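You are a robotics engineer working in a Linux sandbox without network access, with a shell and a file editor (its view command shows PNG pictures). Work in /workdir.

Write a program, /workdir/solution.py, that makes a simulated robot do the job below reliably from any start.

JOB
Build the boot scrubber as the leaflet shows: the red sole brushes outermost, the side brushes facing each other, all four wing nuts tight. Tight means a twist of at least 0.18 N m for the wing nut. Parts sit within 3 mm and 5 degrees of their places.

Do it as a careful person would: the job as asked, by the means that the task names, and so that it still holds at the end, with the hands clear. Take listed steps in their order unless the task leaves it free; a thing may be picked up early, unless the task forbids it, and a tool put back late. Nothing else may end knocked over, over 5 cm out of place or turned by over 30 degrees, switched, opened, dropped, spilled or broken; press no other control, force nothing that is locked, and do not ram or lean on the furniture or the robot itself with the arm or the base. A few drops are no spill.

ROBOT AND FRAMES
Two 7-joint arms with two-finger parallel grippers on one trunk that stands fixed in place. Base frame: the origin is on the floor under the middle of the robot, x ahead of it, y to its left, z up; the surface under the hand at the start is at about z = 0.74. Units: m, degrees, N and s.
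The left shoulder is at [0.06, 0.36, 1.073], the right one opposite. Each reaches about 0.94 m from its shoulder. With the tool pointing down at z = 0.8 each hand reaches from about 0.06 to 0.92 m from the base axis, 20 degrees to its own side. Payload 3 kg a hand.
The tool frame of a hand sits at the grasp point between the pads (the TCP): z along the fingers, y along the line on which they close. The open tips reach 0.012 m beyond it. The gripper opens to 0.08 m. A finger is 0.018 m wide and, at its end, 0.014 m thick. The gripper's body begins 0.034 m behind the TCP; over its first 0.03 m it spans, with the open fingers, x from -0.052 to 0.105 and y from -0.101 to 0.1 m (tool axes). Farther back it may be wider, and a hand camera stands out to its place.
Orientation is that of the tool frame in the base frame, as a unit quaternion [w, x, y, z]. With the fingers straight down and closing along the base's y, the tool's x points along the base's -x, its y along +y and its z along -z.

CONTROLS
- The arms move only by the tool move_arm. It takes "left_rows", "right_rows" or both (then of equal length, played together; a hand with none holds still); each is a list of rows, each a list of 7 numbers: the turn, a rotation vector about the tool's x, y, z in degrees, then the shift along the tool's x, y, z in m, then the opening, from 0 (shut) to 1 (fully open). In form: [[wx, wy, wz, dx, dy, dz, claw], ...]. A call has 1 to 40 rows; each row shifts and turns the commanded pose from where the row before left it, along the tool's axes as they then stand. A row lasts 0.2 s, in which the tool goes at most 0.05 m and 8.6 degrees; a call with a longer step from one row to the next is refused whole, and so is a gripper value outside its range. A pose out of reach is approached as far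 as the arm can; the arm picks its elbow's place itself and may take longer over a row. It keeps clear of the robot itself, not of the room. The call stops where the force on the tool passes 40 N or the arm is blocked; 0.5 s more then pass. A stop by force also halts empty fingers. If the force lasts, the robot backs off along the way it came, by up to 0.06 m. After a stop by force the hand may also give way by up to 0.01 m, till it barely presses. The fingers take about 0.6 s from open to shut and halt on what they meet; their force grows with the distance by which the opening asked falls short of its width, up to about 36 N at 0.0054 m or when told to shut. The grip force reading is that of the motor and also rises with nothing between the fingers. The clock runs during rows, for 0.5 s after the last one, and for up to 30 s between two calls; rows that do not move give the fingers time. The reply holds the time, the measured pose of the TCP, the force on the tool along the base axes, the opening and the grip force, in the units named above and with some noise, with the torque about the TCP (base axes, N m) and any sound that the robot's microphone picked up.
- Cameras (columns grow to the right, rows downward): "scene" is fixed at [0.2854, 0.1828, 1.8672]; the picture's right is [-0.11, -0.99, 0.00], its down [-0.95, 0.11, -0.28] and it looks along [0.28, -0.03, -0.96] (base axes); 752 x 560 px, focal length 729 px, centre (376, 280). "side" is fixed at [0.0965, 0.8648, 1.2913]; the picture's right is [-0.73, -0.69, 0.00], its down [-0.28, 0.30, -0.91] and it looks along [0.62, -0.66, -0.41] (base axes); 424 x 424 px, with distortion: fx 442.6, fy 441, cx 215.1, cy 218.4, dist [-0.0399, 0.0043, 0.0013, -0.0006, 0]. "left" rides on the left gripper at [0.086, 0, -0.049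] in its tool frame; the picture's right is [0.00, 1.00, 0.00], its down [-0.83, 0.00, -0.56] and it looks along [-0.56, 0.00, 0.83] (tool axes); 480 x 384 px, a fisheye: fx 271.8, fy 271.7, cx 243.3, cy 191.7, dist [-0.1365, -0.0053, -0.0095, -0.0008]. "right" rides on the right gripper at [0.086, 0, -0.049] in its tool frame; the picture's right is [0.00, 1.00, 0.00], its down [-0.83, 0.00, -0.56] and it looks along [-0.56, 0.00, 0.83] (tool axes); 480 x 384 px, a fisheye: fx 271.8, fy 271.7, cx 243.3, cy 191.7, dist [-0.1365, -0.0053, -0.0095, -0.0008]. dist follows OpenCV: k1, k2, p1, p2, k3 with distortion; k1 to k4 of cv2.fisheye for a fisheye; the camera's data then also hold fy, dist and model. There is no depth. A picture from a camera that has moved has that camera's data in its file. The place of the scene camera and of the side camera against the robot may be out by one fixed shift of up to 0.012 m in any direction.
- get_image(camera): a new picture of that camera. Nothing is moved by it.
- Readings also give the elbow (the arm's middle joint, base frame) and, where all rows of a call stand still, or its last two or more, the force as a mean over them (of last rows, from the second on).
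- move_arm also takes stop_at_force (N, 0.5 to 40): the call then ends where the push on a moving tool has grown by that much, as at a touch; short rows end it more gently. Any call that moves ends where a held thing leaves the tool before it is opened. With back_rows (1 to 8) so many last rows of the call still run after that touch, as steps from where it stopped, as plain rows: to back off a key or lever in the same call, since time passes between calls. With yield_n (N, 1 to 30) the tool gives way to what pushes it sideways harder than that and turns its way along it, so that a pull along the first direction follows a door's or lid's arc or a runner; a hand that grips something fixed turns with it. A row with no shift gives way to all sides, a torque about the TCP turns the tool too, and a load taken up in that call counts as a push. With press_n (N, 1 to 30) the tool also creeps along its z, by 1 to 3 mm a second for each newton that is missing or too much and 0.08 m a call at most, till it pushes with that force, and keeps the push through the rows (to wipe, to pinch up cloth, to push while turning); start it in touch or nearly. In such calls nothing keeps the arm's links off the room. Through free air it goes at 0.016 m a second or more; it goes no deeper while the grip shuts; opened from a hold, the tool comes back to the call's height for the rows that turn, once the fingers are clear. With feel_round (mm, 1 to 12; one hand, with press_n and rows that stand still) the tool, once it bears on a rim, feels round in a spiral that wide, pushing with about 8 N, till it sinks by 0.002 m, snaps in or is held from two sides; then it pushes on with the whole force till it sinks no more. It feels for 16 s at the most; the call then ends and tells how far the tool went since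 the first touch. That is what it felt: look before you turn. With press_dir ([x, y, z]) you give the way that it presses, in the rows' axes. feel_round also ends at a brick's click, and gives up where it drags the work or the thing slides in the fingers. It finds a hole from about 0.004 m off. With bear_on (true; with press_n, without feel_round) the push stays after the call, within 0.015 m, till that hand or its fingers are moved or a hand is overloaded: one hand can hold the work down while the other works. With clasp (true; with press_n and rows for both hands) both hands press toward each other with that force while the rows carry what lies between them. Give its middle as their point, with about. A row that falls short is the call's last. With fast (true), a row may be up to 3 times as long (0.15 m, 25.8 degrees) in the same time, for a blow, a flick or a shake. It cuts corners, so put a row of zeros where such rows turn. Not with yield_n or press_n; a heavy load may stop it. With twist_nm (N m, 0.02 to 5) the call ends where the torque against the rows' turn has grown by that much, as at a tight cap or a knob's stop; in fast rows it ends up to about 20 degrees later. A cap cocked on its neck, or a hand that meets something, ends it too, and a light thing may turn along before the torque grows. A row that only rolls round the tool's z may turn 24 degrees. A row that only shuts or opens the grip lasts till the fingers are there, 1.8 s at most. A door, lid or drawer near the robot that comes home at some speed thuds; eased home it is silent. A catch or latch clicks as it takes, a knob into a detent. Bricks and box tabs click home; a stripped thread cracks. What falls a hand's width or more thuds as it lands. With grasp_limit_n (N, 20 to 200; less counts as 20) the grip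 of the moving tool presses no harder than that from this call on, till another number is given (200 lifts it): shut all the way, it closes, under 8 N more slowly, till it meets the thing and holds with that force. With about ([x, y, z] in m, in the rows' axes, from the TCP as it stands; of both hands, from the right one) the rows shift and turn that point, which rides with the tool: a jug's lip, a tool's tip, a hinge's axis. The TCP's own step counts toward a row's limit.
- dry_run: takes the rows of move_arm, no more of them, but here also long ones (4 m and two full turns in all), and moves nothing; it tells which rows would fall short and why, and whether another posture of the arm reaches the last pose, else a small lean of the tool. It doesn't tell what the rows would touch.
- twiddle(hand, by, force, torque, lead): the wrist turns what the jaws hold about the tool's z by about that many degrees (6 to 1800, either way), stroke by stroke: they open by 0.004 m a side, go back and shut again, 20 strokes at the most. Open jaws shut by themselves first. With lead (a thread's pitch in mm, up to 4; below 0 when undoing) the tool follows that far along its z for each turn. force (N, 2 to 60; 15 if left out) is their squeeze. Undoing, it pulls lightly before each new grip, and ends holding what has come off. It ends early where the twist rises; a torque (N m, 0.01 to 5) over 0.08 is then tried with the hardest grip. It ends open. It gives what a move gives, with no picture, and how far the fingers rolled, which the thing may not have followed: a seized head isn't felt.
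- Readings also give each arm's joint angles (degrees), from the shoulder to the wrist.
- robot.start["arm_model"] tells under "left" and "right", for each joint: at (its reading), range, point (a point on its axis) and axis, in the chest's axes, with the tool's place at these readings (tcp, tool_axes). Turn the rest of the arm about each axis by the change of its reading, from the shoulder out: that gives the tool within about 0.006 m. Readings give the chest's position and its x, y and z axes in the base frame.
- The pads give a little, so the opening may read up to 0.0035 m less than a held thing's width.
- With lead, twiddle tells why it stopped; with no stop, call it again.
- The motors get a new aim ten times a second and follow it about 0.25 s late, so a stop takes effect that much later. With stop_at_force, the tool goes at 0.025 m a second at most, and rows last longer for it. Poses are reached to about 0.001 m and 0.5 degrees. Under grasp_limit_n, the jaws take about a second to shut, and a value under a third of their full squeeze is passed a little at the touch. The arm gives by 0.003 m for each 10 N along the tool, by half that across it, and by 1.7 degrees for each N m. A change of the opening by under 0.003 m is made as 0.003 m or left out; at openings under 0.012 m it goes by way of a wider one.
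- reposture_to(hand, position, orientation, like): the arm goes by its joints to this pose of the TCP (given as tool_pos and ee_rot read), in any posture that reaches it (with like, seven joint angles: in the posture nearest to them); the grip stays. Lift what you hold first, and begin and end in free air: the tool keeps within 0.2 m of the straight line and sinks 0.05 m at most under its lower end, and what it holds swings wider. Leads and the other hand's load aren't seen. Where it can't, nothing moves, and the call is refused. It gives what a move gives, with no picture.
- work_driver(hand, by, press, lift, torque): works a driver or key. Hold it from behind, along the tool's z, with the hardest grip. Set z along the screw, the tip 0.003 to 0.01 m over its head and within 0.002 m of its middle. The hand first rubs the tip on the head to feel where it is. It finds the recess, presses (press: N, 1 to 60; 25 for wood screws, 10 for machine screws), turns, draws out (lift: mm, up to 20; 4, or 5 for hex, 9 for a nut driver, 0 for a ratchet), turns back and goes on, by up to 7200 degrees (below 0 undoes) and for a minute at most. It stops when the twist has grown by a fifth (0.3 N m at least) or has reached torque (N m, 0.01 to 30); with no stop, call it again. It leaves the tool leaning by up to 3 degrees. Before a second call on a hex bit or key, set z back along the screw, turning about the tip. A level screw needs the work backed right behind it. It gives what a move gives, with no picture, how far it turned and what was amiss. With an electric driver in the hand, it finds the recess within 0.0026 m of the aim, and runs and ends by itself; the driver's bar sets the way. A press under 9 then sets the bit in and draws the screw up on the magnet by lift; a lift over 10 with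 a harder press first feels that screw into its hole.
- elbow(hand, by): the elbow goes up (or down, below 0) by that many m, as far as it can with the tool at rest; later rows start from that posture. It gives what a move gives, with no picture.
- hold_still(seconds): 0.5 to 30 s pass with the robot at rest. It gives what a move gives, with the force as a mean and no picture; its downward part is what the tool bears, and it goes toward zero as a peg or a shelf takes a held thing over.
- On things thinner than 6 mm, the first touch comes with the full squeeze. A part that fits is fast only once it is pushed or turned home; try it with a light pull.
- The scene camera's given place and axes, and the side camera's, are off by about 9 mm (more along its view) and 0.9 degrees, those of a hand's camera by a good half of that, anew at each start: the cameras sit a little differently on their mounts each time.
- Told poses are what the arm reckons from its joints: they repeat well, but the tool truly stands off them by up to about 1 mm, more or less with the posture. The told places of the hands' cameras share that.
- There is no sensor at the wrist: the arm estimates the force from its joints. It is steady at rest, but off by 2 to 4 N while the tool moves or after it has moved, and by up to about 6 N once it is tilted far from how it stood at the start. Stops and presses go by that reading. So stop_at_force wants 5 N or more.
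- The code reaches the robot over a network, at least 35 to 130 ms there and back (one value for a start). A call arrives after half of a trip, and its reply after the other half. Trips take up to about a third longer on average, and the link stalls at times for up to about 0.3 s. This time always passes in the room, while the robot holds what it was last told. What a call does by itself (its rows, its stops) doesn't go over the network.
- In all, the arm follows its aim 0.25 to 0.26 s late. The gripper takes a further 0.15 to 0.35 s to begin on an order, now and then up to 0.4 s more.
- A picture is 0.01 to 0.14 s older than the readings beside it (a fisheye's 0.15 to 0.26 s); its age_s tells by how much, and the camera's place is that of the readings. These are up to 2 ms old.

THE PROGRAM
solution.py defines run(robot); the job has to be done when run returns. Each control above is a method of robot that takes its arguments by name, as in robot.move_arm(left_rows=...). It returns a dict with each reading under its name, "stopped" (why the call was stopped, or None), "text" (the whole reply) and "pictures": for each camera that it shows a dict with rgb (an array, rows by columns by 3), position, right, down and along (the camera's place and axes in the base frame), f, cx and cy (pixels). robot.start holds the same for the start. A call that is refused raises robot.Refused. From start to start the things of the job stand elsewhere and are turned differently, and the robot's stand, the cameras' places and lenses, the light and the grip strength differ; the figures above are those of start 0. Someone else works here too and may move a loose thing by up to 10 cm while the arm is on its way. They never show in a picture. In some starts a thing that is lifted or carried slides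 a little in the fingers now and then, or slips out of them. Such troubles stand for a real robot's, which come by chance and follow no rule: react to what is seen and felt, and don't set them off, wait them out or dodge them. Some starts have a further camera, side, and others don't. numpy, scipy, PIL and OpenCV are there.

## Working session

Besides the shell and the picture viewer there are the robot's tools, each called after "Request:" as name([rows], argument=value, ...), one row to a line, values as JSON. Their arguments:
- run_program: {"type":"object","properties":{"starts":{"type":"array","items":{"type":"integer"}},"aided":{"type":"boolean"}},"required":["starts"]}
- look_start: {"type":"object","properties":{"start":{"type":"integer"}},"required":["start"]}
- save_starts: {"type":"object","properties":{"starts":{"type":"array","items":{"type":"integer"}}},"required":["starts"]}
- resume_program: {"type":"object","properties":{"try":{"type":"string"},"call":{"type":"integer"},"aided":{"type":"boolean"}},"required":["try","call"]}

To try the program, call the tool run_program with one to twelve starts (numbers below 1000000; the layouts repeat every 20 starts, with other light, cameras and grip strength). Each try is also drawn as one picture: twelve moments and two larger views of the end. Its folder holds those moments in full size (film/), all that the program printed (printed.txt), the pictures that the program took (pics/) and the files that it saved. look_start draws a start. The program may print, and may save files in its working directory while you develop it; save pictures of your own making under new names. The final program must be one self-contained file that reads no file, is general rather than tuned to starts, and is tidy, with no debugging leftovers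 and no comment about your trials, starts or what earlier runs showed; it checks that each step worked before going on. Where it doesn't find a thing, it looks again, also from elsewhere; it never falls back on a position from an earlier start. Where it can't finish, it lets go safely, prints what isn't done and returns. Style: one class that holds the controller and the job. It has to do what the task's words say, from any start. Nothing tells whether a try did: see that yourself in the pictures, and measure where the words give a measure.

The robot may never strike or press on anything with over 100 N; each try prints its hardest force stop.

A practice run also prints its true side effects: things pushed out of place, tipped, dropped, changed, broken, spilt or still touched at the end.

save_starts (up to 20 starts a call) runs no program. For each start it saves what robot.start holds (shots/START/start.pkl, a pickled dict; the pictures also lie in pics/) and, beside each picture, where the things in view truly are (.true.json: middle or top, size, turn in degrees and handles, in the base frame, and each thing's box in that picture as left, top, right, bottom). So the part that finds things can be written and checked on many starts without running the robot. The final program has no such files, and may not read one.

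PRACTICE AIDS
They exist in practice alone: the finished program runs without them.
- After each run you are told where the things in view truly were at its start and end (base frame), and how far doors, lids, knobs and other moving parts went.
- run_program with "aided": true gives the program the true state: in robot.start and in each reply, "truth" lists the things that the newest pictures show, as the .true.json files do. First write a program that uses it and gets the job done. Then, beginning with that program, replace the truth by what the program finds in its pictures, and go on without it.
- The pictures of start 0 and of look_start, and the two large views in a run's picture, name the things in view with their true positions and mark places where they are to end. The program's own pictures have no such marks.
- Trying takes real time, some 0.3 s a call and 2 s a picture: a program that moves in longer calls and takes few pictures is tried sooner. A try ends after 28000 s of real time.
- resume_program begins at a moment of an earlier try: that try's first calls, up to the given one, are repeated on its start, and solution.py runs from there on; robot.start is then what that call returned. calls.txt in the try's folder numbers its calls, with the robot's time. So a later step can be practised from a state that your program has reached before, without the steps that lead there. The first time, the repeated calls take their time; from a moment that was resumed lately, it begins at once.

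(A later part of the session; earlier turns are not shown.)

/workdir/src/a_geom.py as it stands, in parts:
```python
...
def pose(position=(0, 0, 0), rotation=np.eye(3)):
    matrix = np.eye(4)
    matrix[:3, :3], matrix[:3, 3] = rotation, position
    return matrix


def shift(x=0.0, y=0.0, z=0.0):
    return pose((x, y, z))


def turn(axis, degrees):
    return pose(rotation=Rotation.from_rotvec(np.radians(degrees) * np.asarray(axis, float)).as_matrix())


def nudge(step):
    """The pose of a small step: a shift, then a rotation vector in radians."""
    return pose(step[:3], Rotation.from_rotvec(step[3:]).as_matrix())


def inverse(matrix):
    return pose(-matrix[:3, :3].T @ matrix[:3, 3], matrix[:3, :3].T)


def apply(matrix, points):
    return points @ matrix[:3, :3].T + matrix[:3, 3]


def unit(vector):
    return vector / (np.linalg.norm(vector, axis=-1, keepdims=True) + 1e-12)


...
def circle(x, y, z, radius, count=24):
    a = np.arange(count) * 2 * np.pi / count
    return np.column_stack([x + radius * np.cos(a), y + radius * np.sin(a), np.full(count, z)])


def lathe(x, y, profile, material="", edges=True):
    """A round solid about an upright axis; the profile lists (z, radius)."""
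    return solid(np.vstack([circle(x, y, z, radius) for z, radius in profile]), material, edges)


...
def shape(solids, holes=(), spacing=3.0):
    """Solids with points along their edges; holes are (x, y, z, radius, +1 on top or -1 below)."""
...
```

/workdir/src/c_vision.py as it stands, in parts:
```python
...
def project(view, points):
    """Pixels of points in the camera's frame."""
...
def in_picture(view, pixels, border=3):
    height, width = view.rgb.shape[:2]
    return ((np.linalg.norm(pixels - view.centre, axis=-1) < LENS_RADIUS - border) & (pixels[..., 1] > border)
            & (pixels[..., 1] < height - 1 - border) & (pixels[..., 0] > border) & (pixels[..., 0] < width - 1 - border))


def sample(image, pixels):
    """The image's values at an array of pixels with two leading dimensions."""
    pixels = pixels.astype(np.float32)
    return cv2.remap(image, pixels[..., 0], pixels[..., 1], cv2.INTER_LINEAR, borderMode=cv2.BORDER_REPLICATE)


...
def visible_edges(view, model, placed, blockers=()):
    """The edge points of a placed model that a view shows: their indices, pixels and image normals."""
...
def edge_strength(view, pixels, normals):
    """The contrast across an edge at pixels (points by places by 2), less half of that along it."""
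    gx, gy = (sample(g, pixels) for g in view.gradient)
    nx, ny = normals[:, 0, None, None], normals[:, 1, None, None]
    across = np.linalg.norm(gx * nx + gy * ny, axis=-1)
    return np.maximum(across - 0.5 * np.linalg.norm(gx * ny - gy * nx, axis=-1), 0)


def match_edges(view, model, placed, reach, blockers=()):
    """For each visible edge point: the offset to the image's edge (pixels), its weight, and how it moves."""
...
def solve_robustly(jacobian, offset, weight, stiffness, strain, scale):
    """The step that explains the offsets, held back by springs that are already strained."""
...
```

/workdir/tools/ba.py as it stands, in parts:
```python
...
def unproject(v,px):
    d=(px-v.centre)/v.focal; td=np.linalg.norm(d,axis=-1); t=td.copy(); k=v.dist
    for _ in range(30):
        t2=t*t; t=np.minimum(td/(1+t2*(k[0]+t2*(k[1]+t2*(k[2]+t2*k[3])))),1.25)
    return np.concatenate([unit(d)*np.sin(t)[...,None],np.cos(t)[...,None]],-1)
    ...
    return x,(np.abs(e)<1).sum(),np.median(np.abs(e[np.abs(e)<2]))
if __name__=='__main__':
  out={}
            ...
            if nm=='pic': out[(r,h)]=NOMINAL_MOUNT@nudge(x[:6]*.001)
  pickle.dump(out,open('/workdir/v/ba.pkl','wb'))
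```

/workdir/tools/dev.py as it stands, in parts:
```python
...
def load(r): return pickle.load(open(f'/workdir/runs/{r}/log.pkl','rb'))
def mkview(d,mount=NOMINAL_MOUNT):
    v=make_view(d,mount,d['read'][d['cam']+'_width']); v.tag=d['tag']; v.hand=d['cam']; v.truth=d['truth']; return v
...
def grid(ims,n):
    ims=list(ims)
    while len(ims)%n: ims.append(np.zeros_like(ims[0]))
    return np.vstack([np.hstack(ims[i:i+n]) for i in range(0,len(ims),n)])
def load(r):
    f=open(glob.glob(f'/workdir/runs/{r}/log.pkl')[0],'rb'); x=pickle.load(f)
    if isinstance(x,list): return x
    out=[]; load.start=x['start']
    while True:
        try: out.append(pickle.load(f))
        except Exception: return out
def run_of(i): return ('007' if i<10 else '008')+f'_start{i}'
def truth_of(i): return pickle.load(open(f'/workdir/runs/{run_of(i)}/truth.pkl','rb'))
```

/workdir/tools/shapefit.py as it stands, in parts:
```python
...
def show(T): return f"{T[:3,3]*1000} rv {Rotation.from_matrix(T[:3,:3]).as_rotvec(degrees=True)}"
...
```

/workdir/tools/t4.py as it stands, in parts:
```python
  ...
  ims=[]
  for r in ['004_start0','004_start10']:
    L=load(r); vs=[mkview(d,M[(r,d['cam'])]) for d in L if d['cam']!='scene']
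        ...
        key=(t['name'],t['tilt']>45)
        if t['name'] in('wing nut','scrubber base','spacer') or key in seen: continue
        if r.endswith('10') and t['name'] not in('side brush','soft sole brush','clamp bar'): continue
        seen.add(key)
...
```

View /workdir/v/a.png

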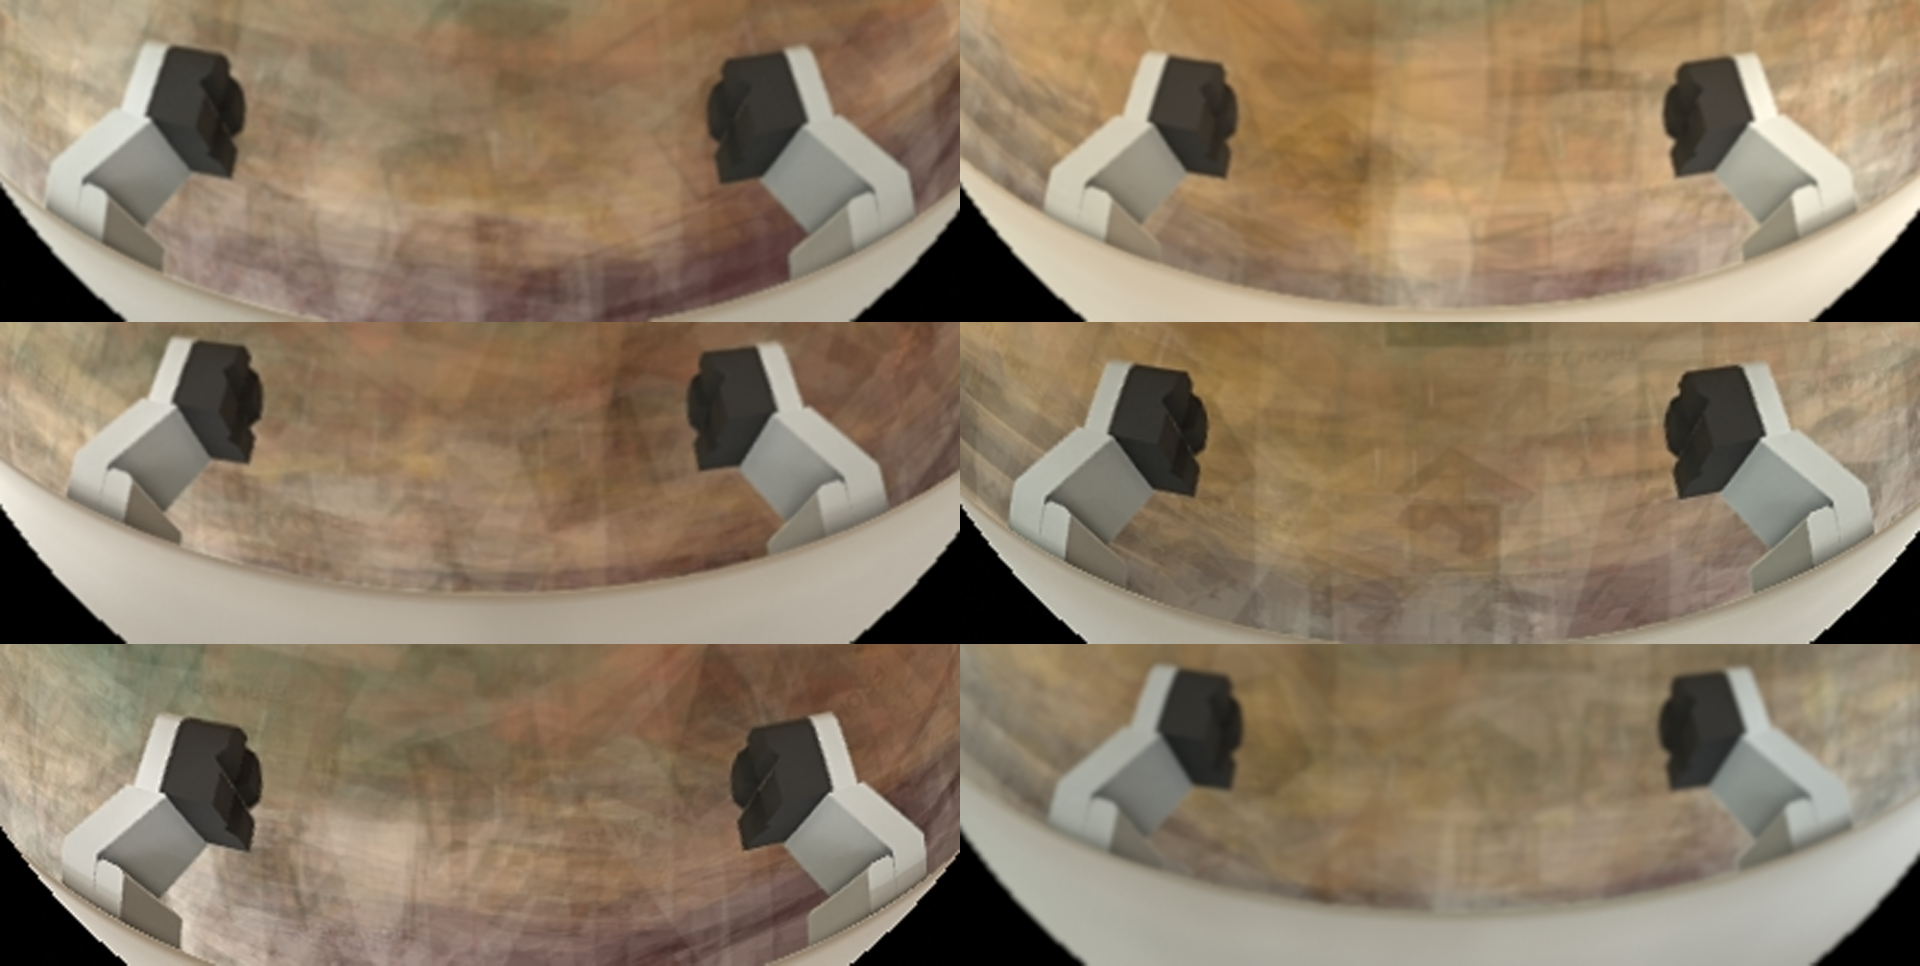

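```bash
cd /workdir; cat > tools/calfit.py <<'E'
from dev import *
from shapefit import tpose, show
from ba import unproject
def lines(segs,spacing=1.0):
    P=[];T=[]
    for a,b in np.array(segs,float).reshape(-1,2,3):
        n=10
        for s in (1,-1):
            for t in (np.arange(n)+.5)/n: P.append((a+t*(b-a))*[1,s,1]*MM); T.append(unit(b-a)*[1,s,1])
    return np.array(P),np.array(T)
def match_lines(view,mount,P,T,reach):
    L=inverse(mount); pts=apply(L,P); px=project(view,pts); al=project(view,apply(L,P+1e-4*T))-px; nr=unit(al[:,::-1]*[1,-1])
    offs=np.arange(-2*reach-1,2*reach+1.1,.5); st=edge_strength(view,px[:,None]+offs[:,None]*nr[:,None],nr)
    b,h,a=st[:,:-2],st[:,1:-1],st[:,2:]; merit=h/(h+EDGE_CONTRAST)*np.exp(-.5*(offs[1:-1]/reach)**2)*(h>b)*(h>=a)
    best=(np.arange(len(P)),merit.argmax(1)); fine=.25*(a[best]-b[best])/np.maximum(2*h[best]-b[best]-a[best],1e-9)
    w=h[best]**2/(h[best]**2+EDGE_CONTRAST**2)*(merit[best]>0)
    slope=np.column_stack([((project(view,pts+1e-5*ax)-px)*nr).sum(1)/1e-5 for ax in np.eye(3)])
    return Record(points=pts,slope=slope,weight=w,offset=offs[1:-1][best[1]]+np.clip(fine,-.25,.25),pixels=px,normals=nr)
def coarse(view,P,T):
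    L=inverse(NOMINAL_MOUNT); pts=apply(L,P); px=project(view,pts); al=project(view,apply(L,P+1e-4*T))-px; nr=unit(al[:,::-1]*[1,-1])
    g=np.array(list(product(np.arange(-12,12.1,.8),np.arange(-12,12.1,.8),np.arange(-12,12.1,1.5))))*MM
    s=edge_strength(view,project(view,pts[::2,None]-g[None]),nr[::2]); sc=np.sqrt(s).mean(0)
    return NOMINAL_MOUNT@shift(*g[sc.argmax()])
def base(hx=115,hy=100,th=12,sx=85,sy=46,top=110,r=3):
    return shape([box((-hx,hx),(-hy,hy),(0,th))]+[lathe(a*sx,b*sy,[(th,r),(top,r)]) for a in(1,-1) for b in (1,-1)],spacing=4)
if __name__=='__main__':
    ba=pickle.load(open('/workdir/v/ba.pkl','rb')); M0=ba[('004_start0','left')]
    L=load(run_of(0)); D=[d for d in L if d['cam']=='left']; v=mkview(D[0])
    def bp(p,ax,val):
        px=(np.array(p,float)+.5)/2.4-.5+[40,250]; r=M0[:3,:3]@unproject(v,px); t=(val*MM-M0[ax,3])/r[ax]; return (M0[:3,3]+t*r)/MM
    segs=[(bp((786,55),0,9),bp((803,110),0,9)),(bp((734,56),0,9),bp((776,49),0,9)),(bp((812,57),0,9),bp((828,103),0,9)),(bp((846,119),0,9.5),bp((900,164),0,10)),
          (bp((797,129),0,7),bp((768,168),0,-7)),(bp((726,183),0,-9),bp((755,179),0,-9)),(bp((768,189),0,-9.5),bp((798,225),0,-10))]
    segs=np.array(segs); print(segs.reshape(-1,6))
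    cams=[]
    for s in range(20):
        L=load(run_of(s)); t=[t for t in truth_of(s) if t['name']=='scrubber base'][0]
        for h in HANDS:
            D=[d for d in L if d['cam']==h]; mean=mkview(dict(D[0],rgb=np.mean([d['rgb'] for d in D[:8]],0)))
            M=coarse(mean,*lines(segs))
            for reach in (3,2,1.5):
                e=match_lines(mean,M,*lines(segs),reach); J=-np.hstack([e.slope,np.cross(e.points,e.slope)])
                M=M@nudge(solve_robustly(J,e.offset,e.weight,np.diag(1/np.array([.005]*3+[.003]*3)**2),np.zeros(6),1))
            cams.append(Record(s=s,h=h,mean=dict(D[0],rgb=mean.rgb),D=D,M=M,T=pose(np.array(t['centre'])-[0,0,.055])@turn(Z,t['yaw']),t=t))
            print(s,h,show(inverse(NOMINAL_MOUNT)@M),np.median(np.abs(e.offset)).round(2))
    pickle.dump((segs,cams),open('/workdir/v/cal0.pkl','wb'))
E
cd tools; time python3 calfit.py
```

```text
[[  9.    49.63   7.51   9.    49.48  -3.99]
 [  9.    40.26   8.76   9.    48.15   9.07]
 [  9.    54.51   6.18   9.    54.55  -3.77]
 [  9.5   56.71  -8.09  10.    65.01 -21.06]
 [  7.    48.67  -6.21  -7.    49.47  -5.7 ]
 [ -9.    41.95  -6.06  -9.    47.53  -6.5 ]
 [ -9.5   49.89  -9.1  -10.    54.74 -18.73]]
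0 left [2.32 0.78 2.83] rv [-0.27  0.06 -0.11] 0.3
0 right [-0.39 -2.98 -6.93] rv [-0.11  0.01 -0.04] 0.27
1 left [-3.93  2.54 -5.7 ] rv [-0.15 -0.11 -0.16] 0.43
1 right [ 1.16 -3.39 -2.8 ] rv [-0.4   0.16  0.35] 0.34
2 left [-0.82 -1.05 -0.55] rv [-0.17  0.21  0.4 ] 0.34
2 right [-2.32 -2.31 10.12] rv [-0.28 -0.05 -0.  ] 0.29
3 left [ 1.41 -0.29 -3.1 ] rv [-0.29  0.03 -0.24] 0.24
3 right [ 3.35  0.33 -0.64] rv [-0.28 -0.25 -0.57] 0.24
4 left [3.96 0.34 1.41] rv [-0.34 -0.01 -0.26] 0.26
4 right [-1.24  6.39 -3.59] rv [-0.34  0.23  0.64] 0.33
5 left [ 2.98  2.56 -9.39] rv [-0.35 -0.09 -0.24] 0.35
5 right [2.45 1.28 1.63] rv [-0.38  0.17  0.3 ] 0.26
6 left [ 3.07 -0.74  8.55] rv [-0.35 -0.39 -0.84] 0.26
6 right [ 2.49  4.29 -2.25] rv [-0.33 -0.11 -0.18] 0.29
7 left [ 5.65 -2.48  0.85] rv [-0.37 -0.16 -0.46] 0.28
7 right [3.59 0.96 8.21] rv [-0.39 -0.05  0.03] 0.28
8 left [1.06 2.47 5.82] rv [-0.34 -0.21 -0.57] 0.31
8 right [-2.16  6.4  -5.06] rv [-0.27 -0.08 -0.17] 0.4
9 left [  1.39  -4.23 -11.88] rv [-0.25  0.12  0.13] 0.32
9 right [  2.37  -0.56 -13.91] rv [-0.31  0.16  0.35] 0.3
10 left [0.8  2.45 1.53] rv [-0.27 -0.31 -0.82] 0.3
10 right [-4.94  0.86  6.34] rv [-0.43 -0.03  0.15] 0.41
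11 left [-0.06  1.42 -2.25] rv [-0.19  0.01  0.08] 0.29
11 right [ 1.68  1.06 -2.75] rv [-0.18  0.04  0.05] 0.21
12 left [-0.44  5.05 -2.59] rv [-0.27 -0.1  -0.33] 0.23
12 right [-2.62 -2.33 -2.42] rv [-0.21 -0.    0.02] 0.26
13 left [  1.72   0.87 -11.33] rv [-0.28 -0.07 -0.2 ] 0.36
13 right [1.15 1.39 2.13] rv [-0.34 -0.    0.05] 0.28
14 left [-1.54 -2.62  6.68] rv [-0.28 -0.15 -0.34] 0.26
14 right [ -0.36   1.34 -12.44] rv [-0.19 -0.1  -0.17] 0.36
15 left [ 2.47  2.4  -7.73] rv [-0.31  0.12  0.26] 0.31
15 right [ 0.1   3.09 -7.1 ] rv [-0.38 -0.   -0.08] 0.31
16 left [ 4.14 -3.77 -7.27] rv [-0.19 -0.03 -0.21] 0.36
16 right [ 0.85  1.73 -1.43] rv [-0.24  0.23  0.41] 0.33
17 left [ 3.85 -2.3   1.45] rv [-0.2   0.18  0.2 ] 0.3
17 right [-1.82  5.65 -7.37] rv [-0.08 -0.12 -0.28] 0.28
18 left [ 4.11  0.34 -8.03] rv [-0.24  0.17  0.3 ] 0.3
18 right [ 2.66 -0.81 -0.82] rv [-0.37  0.08  0.07] 0.26
19 left [ 4.25  3.5  -8.76] rv [-0.13  0.01  0.02] 0.26
19 right [ 2.17 -3.13  5.95] rv [-0.2   0.16  0.46] 0.26
real	0m12.806s
user	0m9.765s
sys	0m2.746s
```

```bash
cd /workdir; cat > tools/calfit2.py <<'E'
from calfit import *
segs,cams=pickle.load(open('/workdir/v/cal0.pkl','rb'))
par=dict(hx=115,hy=100,th=12,sx=85,sy=46,top=110,r=3)
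eye=NOMINAL_MOUNT[:3,3]/MM
dirs=[unit(np.cross(b-a,(a+b)/2-eye)) for a,b in segs]
for c in cams: c.mean=mkview(c.mean); c.D=[d for d in c.D if d['tag'] in('survey','calib','side brush','soft sole brush')]
for it,reach in enumerate((5,3,2,1.5,1,1,1)):
    m=base(**par); names=list(par); dP=[]
    from scipy.spatial import cKDTree
    for k in names:
        m2=base(**{**par,k:par[k]+1e-3}); d,i=cKDTree(m2.points).query(m.points); x=(m2.points[i]-m.points)/1e-3; x[d>1e-5]=0; dP.append(x)
    P,T=lines(segs); dS=[]
    for i in range(len(segs)):
        for e in (0,1):
            s2=segs.copy(); s2[i,e]+=dirs[i]*1e-3; dS.append((lines(s2)[0]-P)/1e-3)
    ng=len(dP)+len(dS); Hs=np.eye(ng)*1e-2; gs=np.zeros(ng); res=[]
    for c in cams:
        J=[];r=[];w=[]
        for d in c.D:
            v=mkview(d,c.M); e=match_edges(v,m,c.T,reach)
            if e is None: continue
            L=inverse(v.camera)@c.T; s=e.slope@L[:3,:3]; j=np.zeros((len(s),ng+12))
            for a,x in enumerate(dP): j[:,a]=(s*x[e.index]).sum(1)
            j[:,ng:ng+3]=s; j[:,ng+3:ng+6]=np.cross(m.points[e.index],s); j[:,ng+6:]=-np.hstack([e.slope,np.cross(e.points,e.slope)])
            J.append(j);r.append(e.offset);w.append(e.weight)
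        e=match_lines(c.mean,c.M,P,T,max(1.5,min(reach,2))); j=np.zeros((len(P),ng+12)); s=e.slope@c.M[:3,:3].T
        for a,x in enumerate(dS): j[:,len(dP)+a]=(s*x).sum(1)
        j[:,ng+6:]=-np.hstack([e.slope,np.cross(e.points,e.slope)]); J.append(j);r.append(e.offset);w.append(e.weight*3)
        J=np.vstack(J);r=np.concatenate(r);w=np.concatenate(w); sc=max(.6,reach/2.5)
        st=solve_robustly(J[:,ng:],r,w,np.eye(12)*1,np.zeros(12),sc); r=r-J[:,ng:]@st
        c.T=c.T@nudge(st[:6]); c.M=c.M@nudge(st[6:]); W=w/(1+(r/sc)**2)**2
        H=J.T@(J*W[:,None]); g=J.T@(W*r); K=np.linalg.solve(H[ng:,ng:],H[ng:,:ng]); c.K=K
        Hs+=H[:ng,:ng]-H[:ng,ng:]@K; gs+=g[:ng]-K.T@g[ng:]; c.res=(np.median(np.abs(r[:-len(P)][w[:-len(P)]>.3])),np.median(np.abs(r[-len(P):])))
    for k in ('sx','sy','hx','hy') if len(sys.argv)>1 else (): Hs[names.index(k),names.index(k)]+=1e9
    st=np.linalg.solve(Hs,gs)*(it>0)
    for a,k in enumerate(names): par[k]+=st[a]
    for i in range(len(segs)):
        for e in (0,1): segs[i,e]+=dirs[i]*st[len(dP)+2*i+e]
    for c in cams: l=-c.K@st; c.T=c.T@nudge(l[:6]); c.M=c.M@nudge(l[6:])
    print(reach,{k:round(float(v),2) for k,v in par.items()},np.mean([c.res for c in cams],0),flush=True)
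print(segs.reshape(-1,6))
E=[];F=[]
for c in cams:
    d=(c.T[:3,3]-np.array(c.t['centre'])+[0,0,.055])/MM; rv=Rotation.from_matrix(turn(Z,-c.t['yaw'])[:3,:3]@c.T[:3,:3]); rv=c.T[:3,:3]@rv.as_rotvec(degrees=True)
    print(c.s,c.h[0],show(inverse(NOMINAL_MOUNT)@c.M),'base',d,rv,np.array(c.res)); E.append([*d,*rv]); x=inverse(NOMINAL_MOUNT)@c.M; F.append([*x[:3,3]*1e3,*Rotation.from_matrix(x[:3,:3]).as_rotvec(degrees=True)])
E=np.array(E); print(E[::2].mean(0),E[::2].std(0),E[1::2].mean(0),E[1::2].std(0),(E[::2]-E[1::2]).std(0)); print(np.mean(F,0),np.std(F,0))
pickle.dump((segs,{(c.s,c.h):(c.M,c.T) for c in cams}),open('/workdir/v/cal1.pkl','wb'))
E
cd tools; time python3 calfit2.py
```

```text
5 {'hx': 115.0, 'hy': 100.0, 'th': 12.0, 'sx': 85.0, 'sy': 46.0, 'top': 110.0, 'r': 3.0} [0.55 0.36]
3 {'hx': 114.78, 'hy': 99.78, 'th': 11.46, 'sx': 84.93, 'sy': 45.98, 'top': 109.2, 'r': 2.76} [0.47 0.39]
2 {'hx': 114.7, 'hy': 99.71, 'th': 11.07, 'sx': 84.89, 'sy': 45.97, 'top': 108.69, 'r': 2.69} [0.4  0.24]
1.5 {'hx': 114.67, 'hy': 99.68, 'th': 10.69, 'sx': 84.86, 'sy': 45.96, 'top': 108.28, 'r': 2.65} [0.39 0.2 ]
1 {'hx': 114.65, 'hy': 99.66, 'th': 10.3, 'sx': 84.84, 'sy': 45.95, 'top': 107.86, 'r': 2.63} [0.38 0.18]
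1 {'hx': 114.63, 'hy': 99.65, 'th': 9.95, 'sx': 84.83, 'sy': 45.94, 'top': 107.49, 'r': 2.61} [0.37 0.18]
1 {'hx': 114.63, 'hy': 99.65, 'th': 9.67, 'sx': 84.83, 'sy': 45.94, 'top': 107.19, 'r': 2.6} [0.37 0.18]
[[  8.71  49.18   7.52   8.84  49.23  -3.98]
 [  9.91  40.21  10.01   9.83  48.11  10.21]
 [  8.83  54.27   6.18   8.83  54.31  -3.77]
 [  9.79  56.97  -7.91  10.24  65.23 -20.91]
 [  6.98  47.42  -4.82  -7.02  48.11  -4.19]
 [ -8.08  42.1   -4.17  -7.96  47.7   -4.38]
 [ -9.2   50.31  -8.91  -9.45  55.51 -18.37]]
0 l [0.93 0.09 5.25] rv [-0.18  0.71 -0.32] base [ 0.4  -0.16  0.55] [0.13 0.01 0.07] [0.36 0.13]
0 r [-2.08 -2.51 -4.84] rv [ 0.65  0.71 -0.41] base [-0.21 -0.01  1.63] [-0.09  0.07  0.  ] [0.37 0.1 ]
1 l [-3.23  2.12 -3.21] rv [ 0.14 -0.36 -0.02] base [1.06 0.37 0.78] [ 0.09 -0.09 -0.24] [0.46 0.28]
1 r [ 0.87 -4.4  -0.05] rv [-0.58  0.27  0.25] base [-0.27  0.01  0.88] [-0.17  0.05 -0.17] [0.36 0.1 ]
2 l [-1.85 -1.74  2.  ] rv [-0.1   0.68  0.25] base [0.29 0.23 0.81] [ 0.04  0.06 -0.15] [0.35 0.15]
2 r [-2.21 -2.49 12.13] rv [ 0.15 -0.06  0.04] base [-0.24 -0.76  0.99] [-0.11  0.08 -0.1 ] [0.36 0.18]
3 l [-0.58 -1.01 -0.56] rv [-0.19  0.91 -0.56] base [-1.29  0.18  0.85] [0.06 0.09 0.41] [0.35 0.13]
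3 r [ 2.22 -1.02  2.02] rv [-0.58  0.23 -0.76] base [0.3  0.75 1.44] [-0.04  0.14  0.47] [0.34 0.16]
4 l [3.09 0.17 3.62] rv [ 0.1   0.37 -0.45] base [ 1.55 -0.45  1.28] [ 0.11 -0.07 -0.08] [0.41 0.11]
4 r [-1.17  5.33 -0.61] rv [-0.51  0.27  0.73] base [ 0.8  -0.4   1.06] [ 0.02 -0.33 -0.31] [0.41 0.2 ]
5 l [ 2.4   1.59 -6.56] rv [-0.4   0.13 -0.38] base [0.33 0.74 0.58] [0.04 0.07 0.24] [0.37 0.17]
5 r [1.6  0.6  4.07] rv [-0.28  0.57  0.2 ] base [ 0.17 -0.79  1.19] [-0.12  0.2   0.25] [0.34 0.14]
6 l [ 2.89 -1.51 10.96] rv [-0.32 -0.24 -0.79] base [0.17 0.58 0.58] [ 0.09  0.06 -0.45] [0.36 0.16]
6 r [2.23 3.8  0.25] rv [-0.08 -0.02 -0.24] base [-1.39  1.56  0.99] [-0.05  0.08 -0.37] [0.35 0.13]
7 l [ 5.58 -3.11  3.29] rv [-0.25 -0.11 -0.44] base [1.08 1.48 0.89] [-0.01  0.08  0.39] [0.34 0.2 ]
7 r [ 3.33 -0.17 10.79] rv [-0.59  0.04 -0.01] base [ 0.77 -0.16  1.09] [-0.1   0.22  0.31] [0.37 0.11]
8 l [-0.46  1.63  8.27] rv [-0.34  0.5  -0.85] base [-0.85  0.63  0.33] [0.04 0.07 0.14] [0.41 0.15]
8 r [-2.24  5.43 -2.31] rv [-0.31  0.   -0.14] base [-1.07  0.61  1.43] [-0.11  0.12 -0.02] [0.36 0.16]
9 l [ 0.92 -5.11 -9.15] rv [-0.3   0.33  0.04] base [-0.4   0.3   0.89] [ 0.01  0.12 -0.46] [0.39 0.12]
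9 r [  1.98  -4.21 -16.33] rv [-0.87  0.34  0.4 ] base [-0.24  0.47  0.03] [-0.09 -0.08 -0.46] [0.36 1.09]
10 l [-0.07  1.97  3.91] rv [-0.03  0.09 -0.98] base [ 0.93 -0.64  1.04] [ 0.04 -0.08  0.02] [0.36 0.12]
10 r [-4.23 -0.39  8.96] rv [-0.75 -0.32  0.31] base [ 0.33 -1.26  1.44] [-0.09 -0.   -0.  ] [0.35 0.08]
11 l [0.29 1.09 0.12] rv [ 0.15 -0.12  0.23] base [0.63 0.31 0.65] [0.07 0.12 0.07] [0.37 0.13]
11 r [ 1.37  1.29 -0.61] rv [0.51 0.2  0.06] base [-0.07 -0.31  1.07] [-0.12 -0.01  0.05] [0.36 0.13]
12 l [-1.29  4.58 -0.13] rv [ 0.02  0.32 -0.44] base [-1.25 -0.69  0.93] [-0.05  0.05 -0.11] [0.36 0.15]
12 r [-3.27 -2.38 -0.2 ] rv [ 0.26  0.3  -0.1 ] base [-0.32 -0.01  1.28] [-0.17  0.03 -0.08] [0.38 0.09]
13 l [ 1.62 -0.2  -8.41] rv [-0.43 -0.01 -0.16] base [0.08 0.14 0.71] [0.06 0.06 0.55] [0.35 0.17]
13 r [1.39 0.95 4.47] rv [-0.09 -0.09  0.12] base [0.01 0.13 0.63] [-0.22  0.18  0.48] [0.33 0.1 ]
14 l [-1.32 -3.3   9.  ] rv [-0.13 -0.15 -0.16] base [1.07 0.22 0.96] [ 0.08 -0.08 -0.25] [0.37 0.2 ]
14 r [-1.1   0.32 -9.39] rv [-0.32  0.23 -0.28] base [-0.96  0.81  1.53] [-0.14  0.03 -0.19] [0.38 0.3 ]
15 l [ 2.02  1.24 -4.95] rv [-0.48  0.38  0.35] base [1.41 0.12 1.  ] [-0.    0.06  0.31] [0.36 0.15]
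15 r [-0.71  2.07 -4.22] rv [-0.5   0.39 -0.14] base [-0.03 -0.78  0.91] [-0.18  0.11  0.34] [0.31 0.16]
16 l [ 4.76 -4.71 -4.25] rv [-0.37 -0.3  -0.09] base [0.56 1.42 0.16] [0.09 0.1  0.52] [0.48 0.27]
16 r [-0.24  1.36  0.94] rv [0.08 0.73 0.25] base [0.57 0.11 1.06] [-0.15  0.19  0.41] [0.34 0.1 ]
17 l [ 3.33 -3.35  4.09] rv [-0.38  0.45  0.24] base [-0.53 -0.38  1.45] [ 0.12  0.04 -0.02] [0.37 0.17]
17 r [-1.26  5.4  -4.7 ] rv [ 0.3  -0.32 -0.15] base [-0.16  0.17  0.8 ] [-0.07 -0.01 -0.  ] [0.37 0.19]
18 l [ 3.91 -0.02 -5.54] rv [0.06 0.23 0.25] base [-0.39  0.73 -0.42] [ 0.11  0.31 -0.22] [0.37 0.13]
18 r [ 1.86 -1.88  1.82] rv [-0.54  0.42 -0.07] base [-1.04  0.88  1.72] [-0.05  0.07 -0.44] [0.35 0.11]
19 l [ 4.35  2.81 -6.13] rv [ 0.02 -0.06 -0.04] base [-1.36 -0.69  0.55] [0.03 0.13 0.19] [0.4  0.19]
19 r [ 2.7  -3.1   7.88] rv [ 0.38 -0.09  0.56] base [-0.07  1.41  2.19] [-0.09  0.18  0.22] [0.37 0.13]
[0.17 0.22 0.73 0.06 0.06 0.05] [0.88 0.6  0.39 0.05 0.09 0.29] [-0.16  0.12  1.17 -0.11  0.07  0.02] [0.58 0.72 0.44 0.06 0.12 0.29] [0.9  0.9  0.69 0.06 0.12 0.09]
[ 0.71 -0.07  0.29 -0.18  0.19 -0.09] [2.34 2.79 6.22 0.34 0.32 0.38]
real	0m41.136s
user	1m4.921s
sys	0m2.538s
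```

```bash
cd /workdir; cat > /tmp/a.py <<'E'
import sys; sys.path.insert(0,'/workdir/tools')
from calfit import *
segs,C=pickle.load(open('/workdir/v/cal1.pkl','rb'))
ims=[]
for s,h,idx in ((14,'left',(4,5,6,7)),(10,'right',(4,5,6,7))):
    L=[d for d in load(run_of(s)) if d['cam']==h]; M,T=C[(s,h)]
    for i in idx:
        v=mkview(L[i],M); pts=[apply(T,np.array([a*.085,b*.046,.100])) for a in(1,-1) for b in (1,-1)]+[apply(T,np.array([a*.115,b*.1,.006])) for a in(1,-1) for b in (1,-1)]
        px=project(v,apply(inverse(v.camera),np.array(pts))); d=np.linalg.norm(np.array(pts)-v.camera[:3,3],axis=1)
        for k in (np.argsort(d[:4])[1],4+np.argmin(d[4:]),4+np.argmax(d[4:])):
            z=7; im=cv2.resize(np.clip(v.rgb*1.4,0,255).astype(np.uint8),None,fx=z,fy=z,interpolation=cv2.INTER_CUBIC)[:,:,::-1].copy()
            for p in visible_edges(v,base(114.63,99.65,9.7,84.83,45.94,107.2,2.6),T)[1]: cv2.circle(im,tuple(int(round(q*16)) for q in (p+.5)*z-.5),16,(255,0,255),-1,cv2.LINE_AA,4)
            ims.append(cv2.getRectSubPix(im,(310,310),tuple(float(x) for x in px[k]*z)))
cv2.imwrite('/workdir/v/a.png',grid(ims,6))
E
python3 /tmp/a.py
```

```text
(no output)
```

View /workdir/v/a.png

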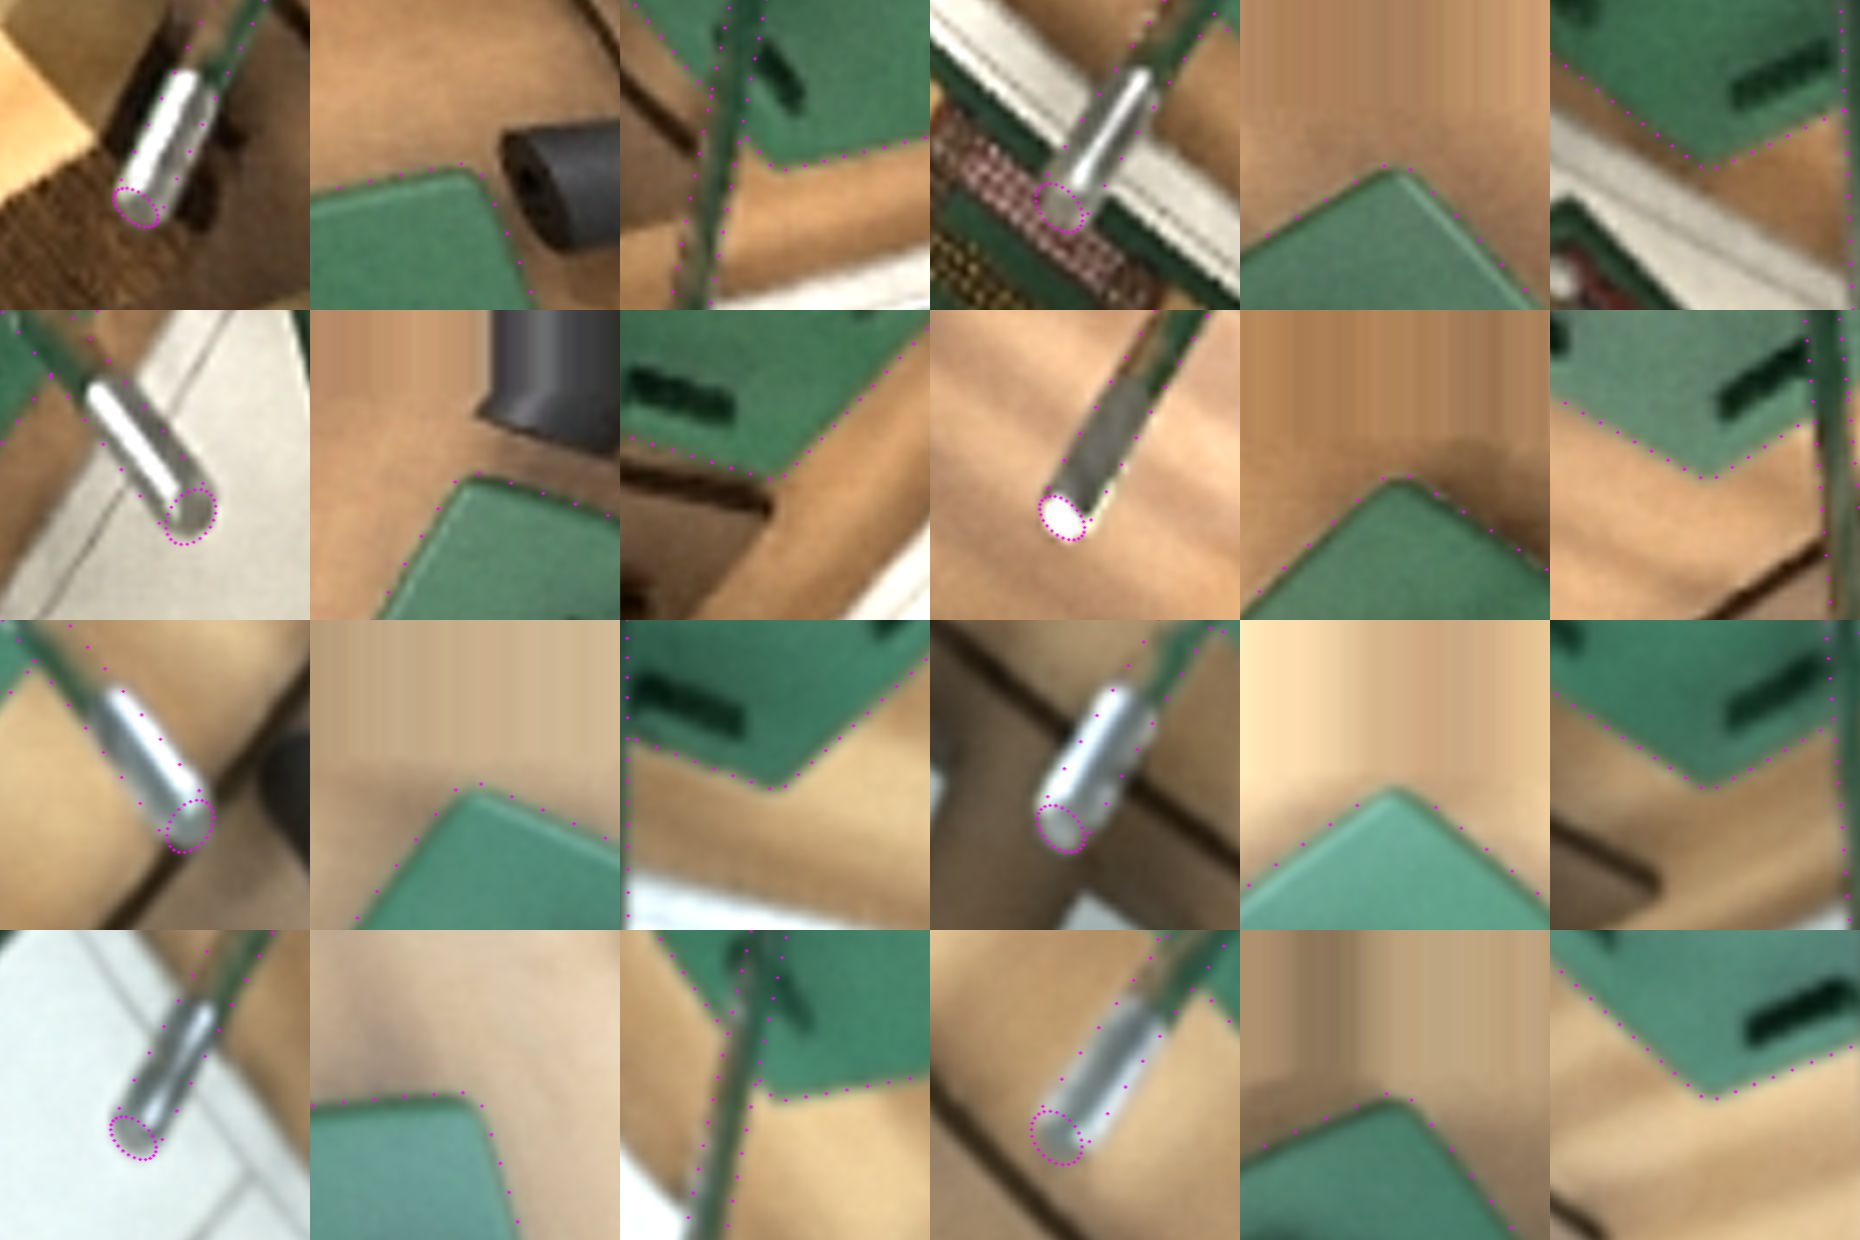

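```bash
cd /workdir/tools; python3 - <<'E'
s=open('calfit.py').read()
a=s.index('def base('); b=s.index("if __name__")
s=s[:a]+'''def base(hx=114.6,hy=99.6,th=11,sx=85,sy=46,top=108.5,r=2.9,zt=91,z0=1):
    return shape([box((-hx,hx),(-hy,hy),(z0,th))]+[lathe(a*sx,b*sy,[(zt,r),(top,r)]) for a in(1,-1) for b in (1,-1)],spacing=3)
'''+s[b:]
s=s.replace('np.arange(-12,12.1,1.5)','np.arange(-22,22.1,1.5)')
open('calfit.py','w').write(s)
s=open('calfit2.py').read()
s=s.replace("par=dict(hx=115,hy=100,th=12,sx=85,sy=46,top=110,r=3)","""par=dict(hx=114.6,hy=99.6,th=11,sx=85,sy=46,top=108.5,r=2.9,zt=91)
segs,C=pickle.load(open('/workdir/v/cal1.pkl','rb'))
for c in cams:
    c.M,c.T=C[(c.s,c.h)]; c.T=shift(z=-.001)@c.T
    if (c.s,c.h)==(9,'right'): c.M=coarse(mkview(c.mean),*lines(segs))""")
s=s.replace("(5,3,2,1.5,1,1,1)","(3,2,1.5,1.5,1,1,1,1,1,1)").replace("pickle.dump((segs,{(c.s,c.h):(c.M,c.T) for c in cams}),open('/workdir/v/cal1.pkl'","pickle.dump((segs,{(c.s,c.h):(c.M,c.T) for c in cams}),open('/workdir/v/cal2.pkl'")
s=s.replace("J=np.vstack(J);r=","""j=np.zeros((3,ng+12)); j[0,ng+2]=5000; j[1,ng+3]=j[2,ng+4]=3000; J.insert(0,j); up=c.T[2,:3]; r.insert(0,np.array([(TABLE-c.T[2,3])*5000,-up[1]*3000,up[0]*3000])*.1); w.insert(0,np.ones(3)*100); J[0]=j*.1
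        J=np.vstack(J);r=""")
s=s.replace("    print(c.s,c.h[0],show(inverse(NOMINAL_MOUNT)@c.M),'base',d,rv,np.array(c.res)); E","    E")
open('calfit2.py','w').write(s)
E
time python3 calfit2.py
```

```text
3 {'hx': 114.6, 'hy': 99.6, 'th': 11.0, 'sx': 85.0, 'sy': 46.0, 'top': 108.5, 'r': 2.9, 'zt': 91.0} [0.38 0.17]
2 {'hx': 114.57, 'hy': 99.59, 'th': 10.6, 'sx': 84.93, 'sy': 45.97, 'top': 108.03, 'r': 2.87, 'zt': 90.55} [0.36 0.16]
1.5 {'hx': 114.55, 'hy': 99.58, 'th': 10.38, 'sx': 84.9, 'sy': 45.96, 'top': 107.72, 'r': 2.86, 'zt': 90.27} [0.35 0.16]
1.5 {'hx': 114.54, 'hy': 99.58, 'th': 10.23, 'sx': 84.88, 'sy': 45.96, 'top': 107.49, 'r': 2.85, 'zt': 90.09} [0.35 0.16]
1 {'hx': 114.53, 'hy': 99.57, 'th': 10.13, 'sx': 84.87, 'sy': 45.95, 'top': 107.32, 'r': 2.85, 'zt': 89.97} [0.34 0.16]
1 {'hx': 114.53, 'hy': 99.57, 'th': 10.07, 'sx': 84.86, 'sy': 45.95, 'top': 107.2, 'r': 2.86, 'zt': 89.9} [0.34 0.17]
1 {'hx': 114.52, 'hy': 99.57, 'th': 10.04, 'sx': 84.86, 'sy': 45.95, 'top': 107.12, 'r': 2.86, 'zt': 89.86} [0.33 0.17]
1 {'hx': 114.52, 'hy': 99.57, 'th': 10.03, 'sx': 84.85, 'sy': 45.95, 'top': 107.06, 'r': 2.87, 'zt': 89.85} [0.33 0.17]
1 {'hx': 114.52, 'hy': 99.58, 'th': 10.02, 'sx': 84.85, 'sy': 45.95, 'top': 107.01, 'r': 2.88, 'zt': 89.85} [0.33 0.17]
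1 {'hx': 114.53, 'hy': 99.58, 'th': 10.02, 'sx': 84.84, 'sy': 45.95, 'top': 106.97, 'r': 2.88, 'zt': 89.86} [0.33 0.18]
[[  8.69  49.15   7.51   8.85  49.24  -3.98]
 [ 10.25  40.2   10.45  10.16  48.1   10.63]
 [  8.83  54.27   6.18   8.79  54.26  -3.77]
 [  9.97  57.13  -7.8   10.43  65.4  -20.8 ]
 [  6.98  47.05  -4.43  -7.02  47.74  -3.8 ]
 [ -7.81  42.12  -3.61  -7.69  47.71  -3.81]
 [ -9.03  50.53  -8.79  -9.31  55.69 -18.27]]
[ 0.12  0.24 -0.11  0.   -0.    0.05] [0.88 0.58 0.31 0.01 0.01 0.29] [-0.19  0.11  0.09 -0.01  0.    0.06] [0.6  0.73 0.54 0.01 0.01 0.29] [0.88 0.89 0.7  0.01 0.01 0.12]
[ 0.64 -0.48  0.98 -0.21  0.2  -0.1 ] [2.34 2.76 6.1  0.33 0.33 0.39]
real	0m49.074s
user	1m26.553s
sys	0m0.756s
```

```bash
cd /workdir/tools; python3 - <<'E'
s=open('calfit2.py').read()
s=s.replace("par=dict(hx=114.6,hy=99.6,th=11,sx=85,sy=46,top=108.5,r=2.9,zt=91)","par=dict(hx=114.6,hy=99.6,th=10.9,sx=85,sy=46,top=108.2,r=2.9,zt=90.9)")
s=s.replace("for k in ('sx','sy','hx','hy') if len(sys.argv)>1 else ()","for k in names").replace("(3,2,1.5,1.5,1,1,1,1,1,1)","(3,2,1.5,1.5,1,1,1)")
open('calfit2.py','w').write(s)
E
time python3 calfit2.py | tail -12
cat > /tmp/a.py <<'E'
import sys; sys.path.insert(0,'/workdir/tools')
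from calfit import *
segs,C=pickle.load(open('/workdir/v/cal2.pkl','rb'))
def ortho(views,h,res=.002,x0=.25,x1=1.05,y0=-.7,y1=.7):
    xs=np.arange(x1,x0,-res); ys=np.arange(y1,y0,-res); P=np.stack([*np.meshgrid(xs,ys,indexing='ij'),np.full((len(xs),len(ys)),h)],-1)
    acc=0;W=1e-12
    for v in views:
        L=apply(inverse(v.camera),P); px=project(v,L); ok=in_picture(v,px)&(px[...,1]<330)&~((px[...,1]>255)&(np.abs(np.abs(px[...,0]-243)-140)<55))
        d=P-v.camera[:3,3]; w=ok*(np.abs(d[...,2])/np.linalg.norm(d,axis=-1))**12
        acc=acc+sample(v.rgb,px)*w[...,None]; W=W+w
    return (acc/W[...,None])
ims=[]
for s in (1,5,8,9,15,16):
    L=[d for d in load(run_of(s)) if d['tag']=='survey']
    ims.append(np.clip(ortho([mkview(d,C[(s,d['cam'])][0]) for d in L],.755)*1.2,0,255)[:,:,::-1].astype(np.uint8))
cv2.imwrite('/workdir/v/a.png',grid(ims,2))
E
python3 /tmp/a.py
```

```text
1 {'hx': 114.6, 'hy': 99.6, 'th': 10.9, 'sx': 85.0, 'sy': 46.0, 'top': 108.2, 'r': 2.9, 'zt': 90.9} [0.35 0.16]
1 {'hx': 114.6, 'hy': 99.6, 'th': 10.9, 'sx': 85.0, 'sy': 46.0, 'top': 108.2, 'r': 2.9, 'zt': 90.9} [0.34 0.16]
1 {'hx': 114.6, 'hy': 99.6, 'th': 10.9, 'sx': 85.0, 'sy': 46.0, 'top': 108.2, 'r': 2.9, 'zt': 90.9} [0.34 0.17]
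[[  8.68  49.14   7.51   8.81  49.18  -3.99]
 [  9.74  40.21   9.79   9.67  48.11   9.99]
 [  8.8   54.23   6.18   8.8   54.27  -3.77]
 [  9.67  56.86  -7.98  10.12  65.12 -20.98]
 [  6.98  47.56  -4.97  -7.02  48.25  -4.34]
 [ -8.21  42.1   -4.44  -8.09  47.69  -4.64]
 [ -9.27  50.22  -8.96  -9.53  55.39 -18.43]]
[ 0.15  0.24 -0.17  0.    0.    0.05] [0.89 0.59 0.31 0.01 0.01 0.29] [-0.17  0.14  0.02 -0.01  0.01  0.06] [0.59 0.74 0.7  0.01 0.01 0.29] [0.88 0.91 0.84 0.01 0.01 0.12]
[ 0.64  0.19  0.17 -0.17  0.2  -0.1 ] [2.34 2.76 6.07 0.33 0.33 0.38]
real	0m32.456s
user	0m59.163s
sys	0m0.655s
```

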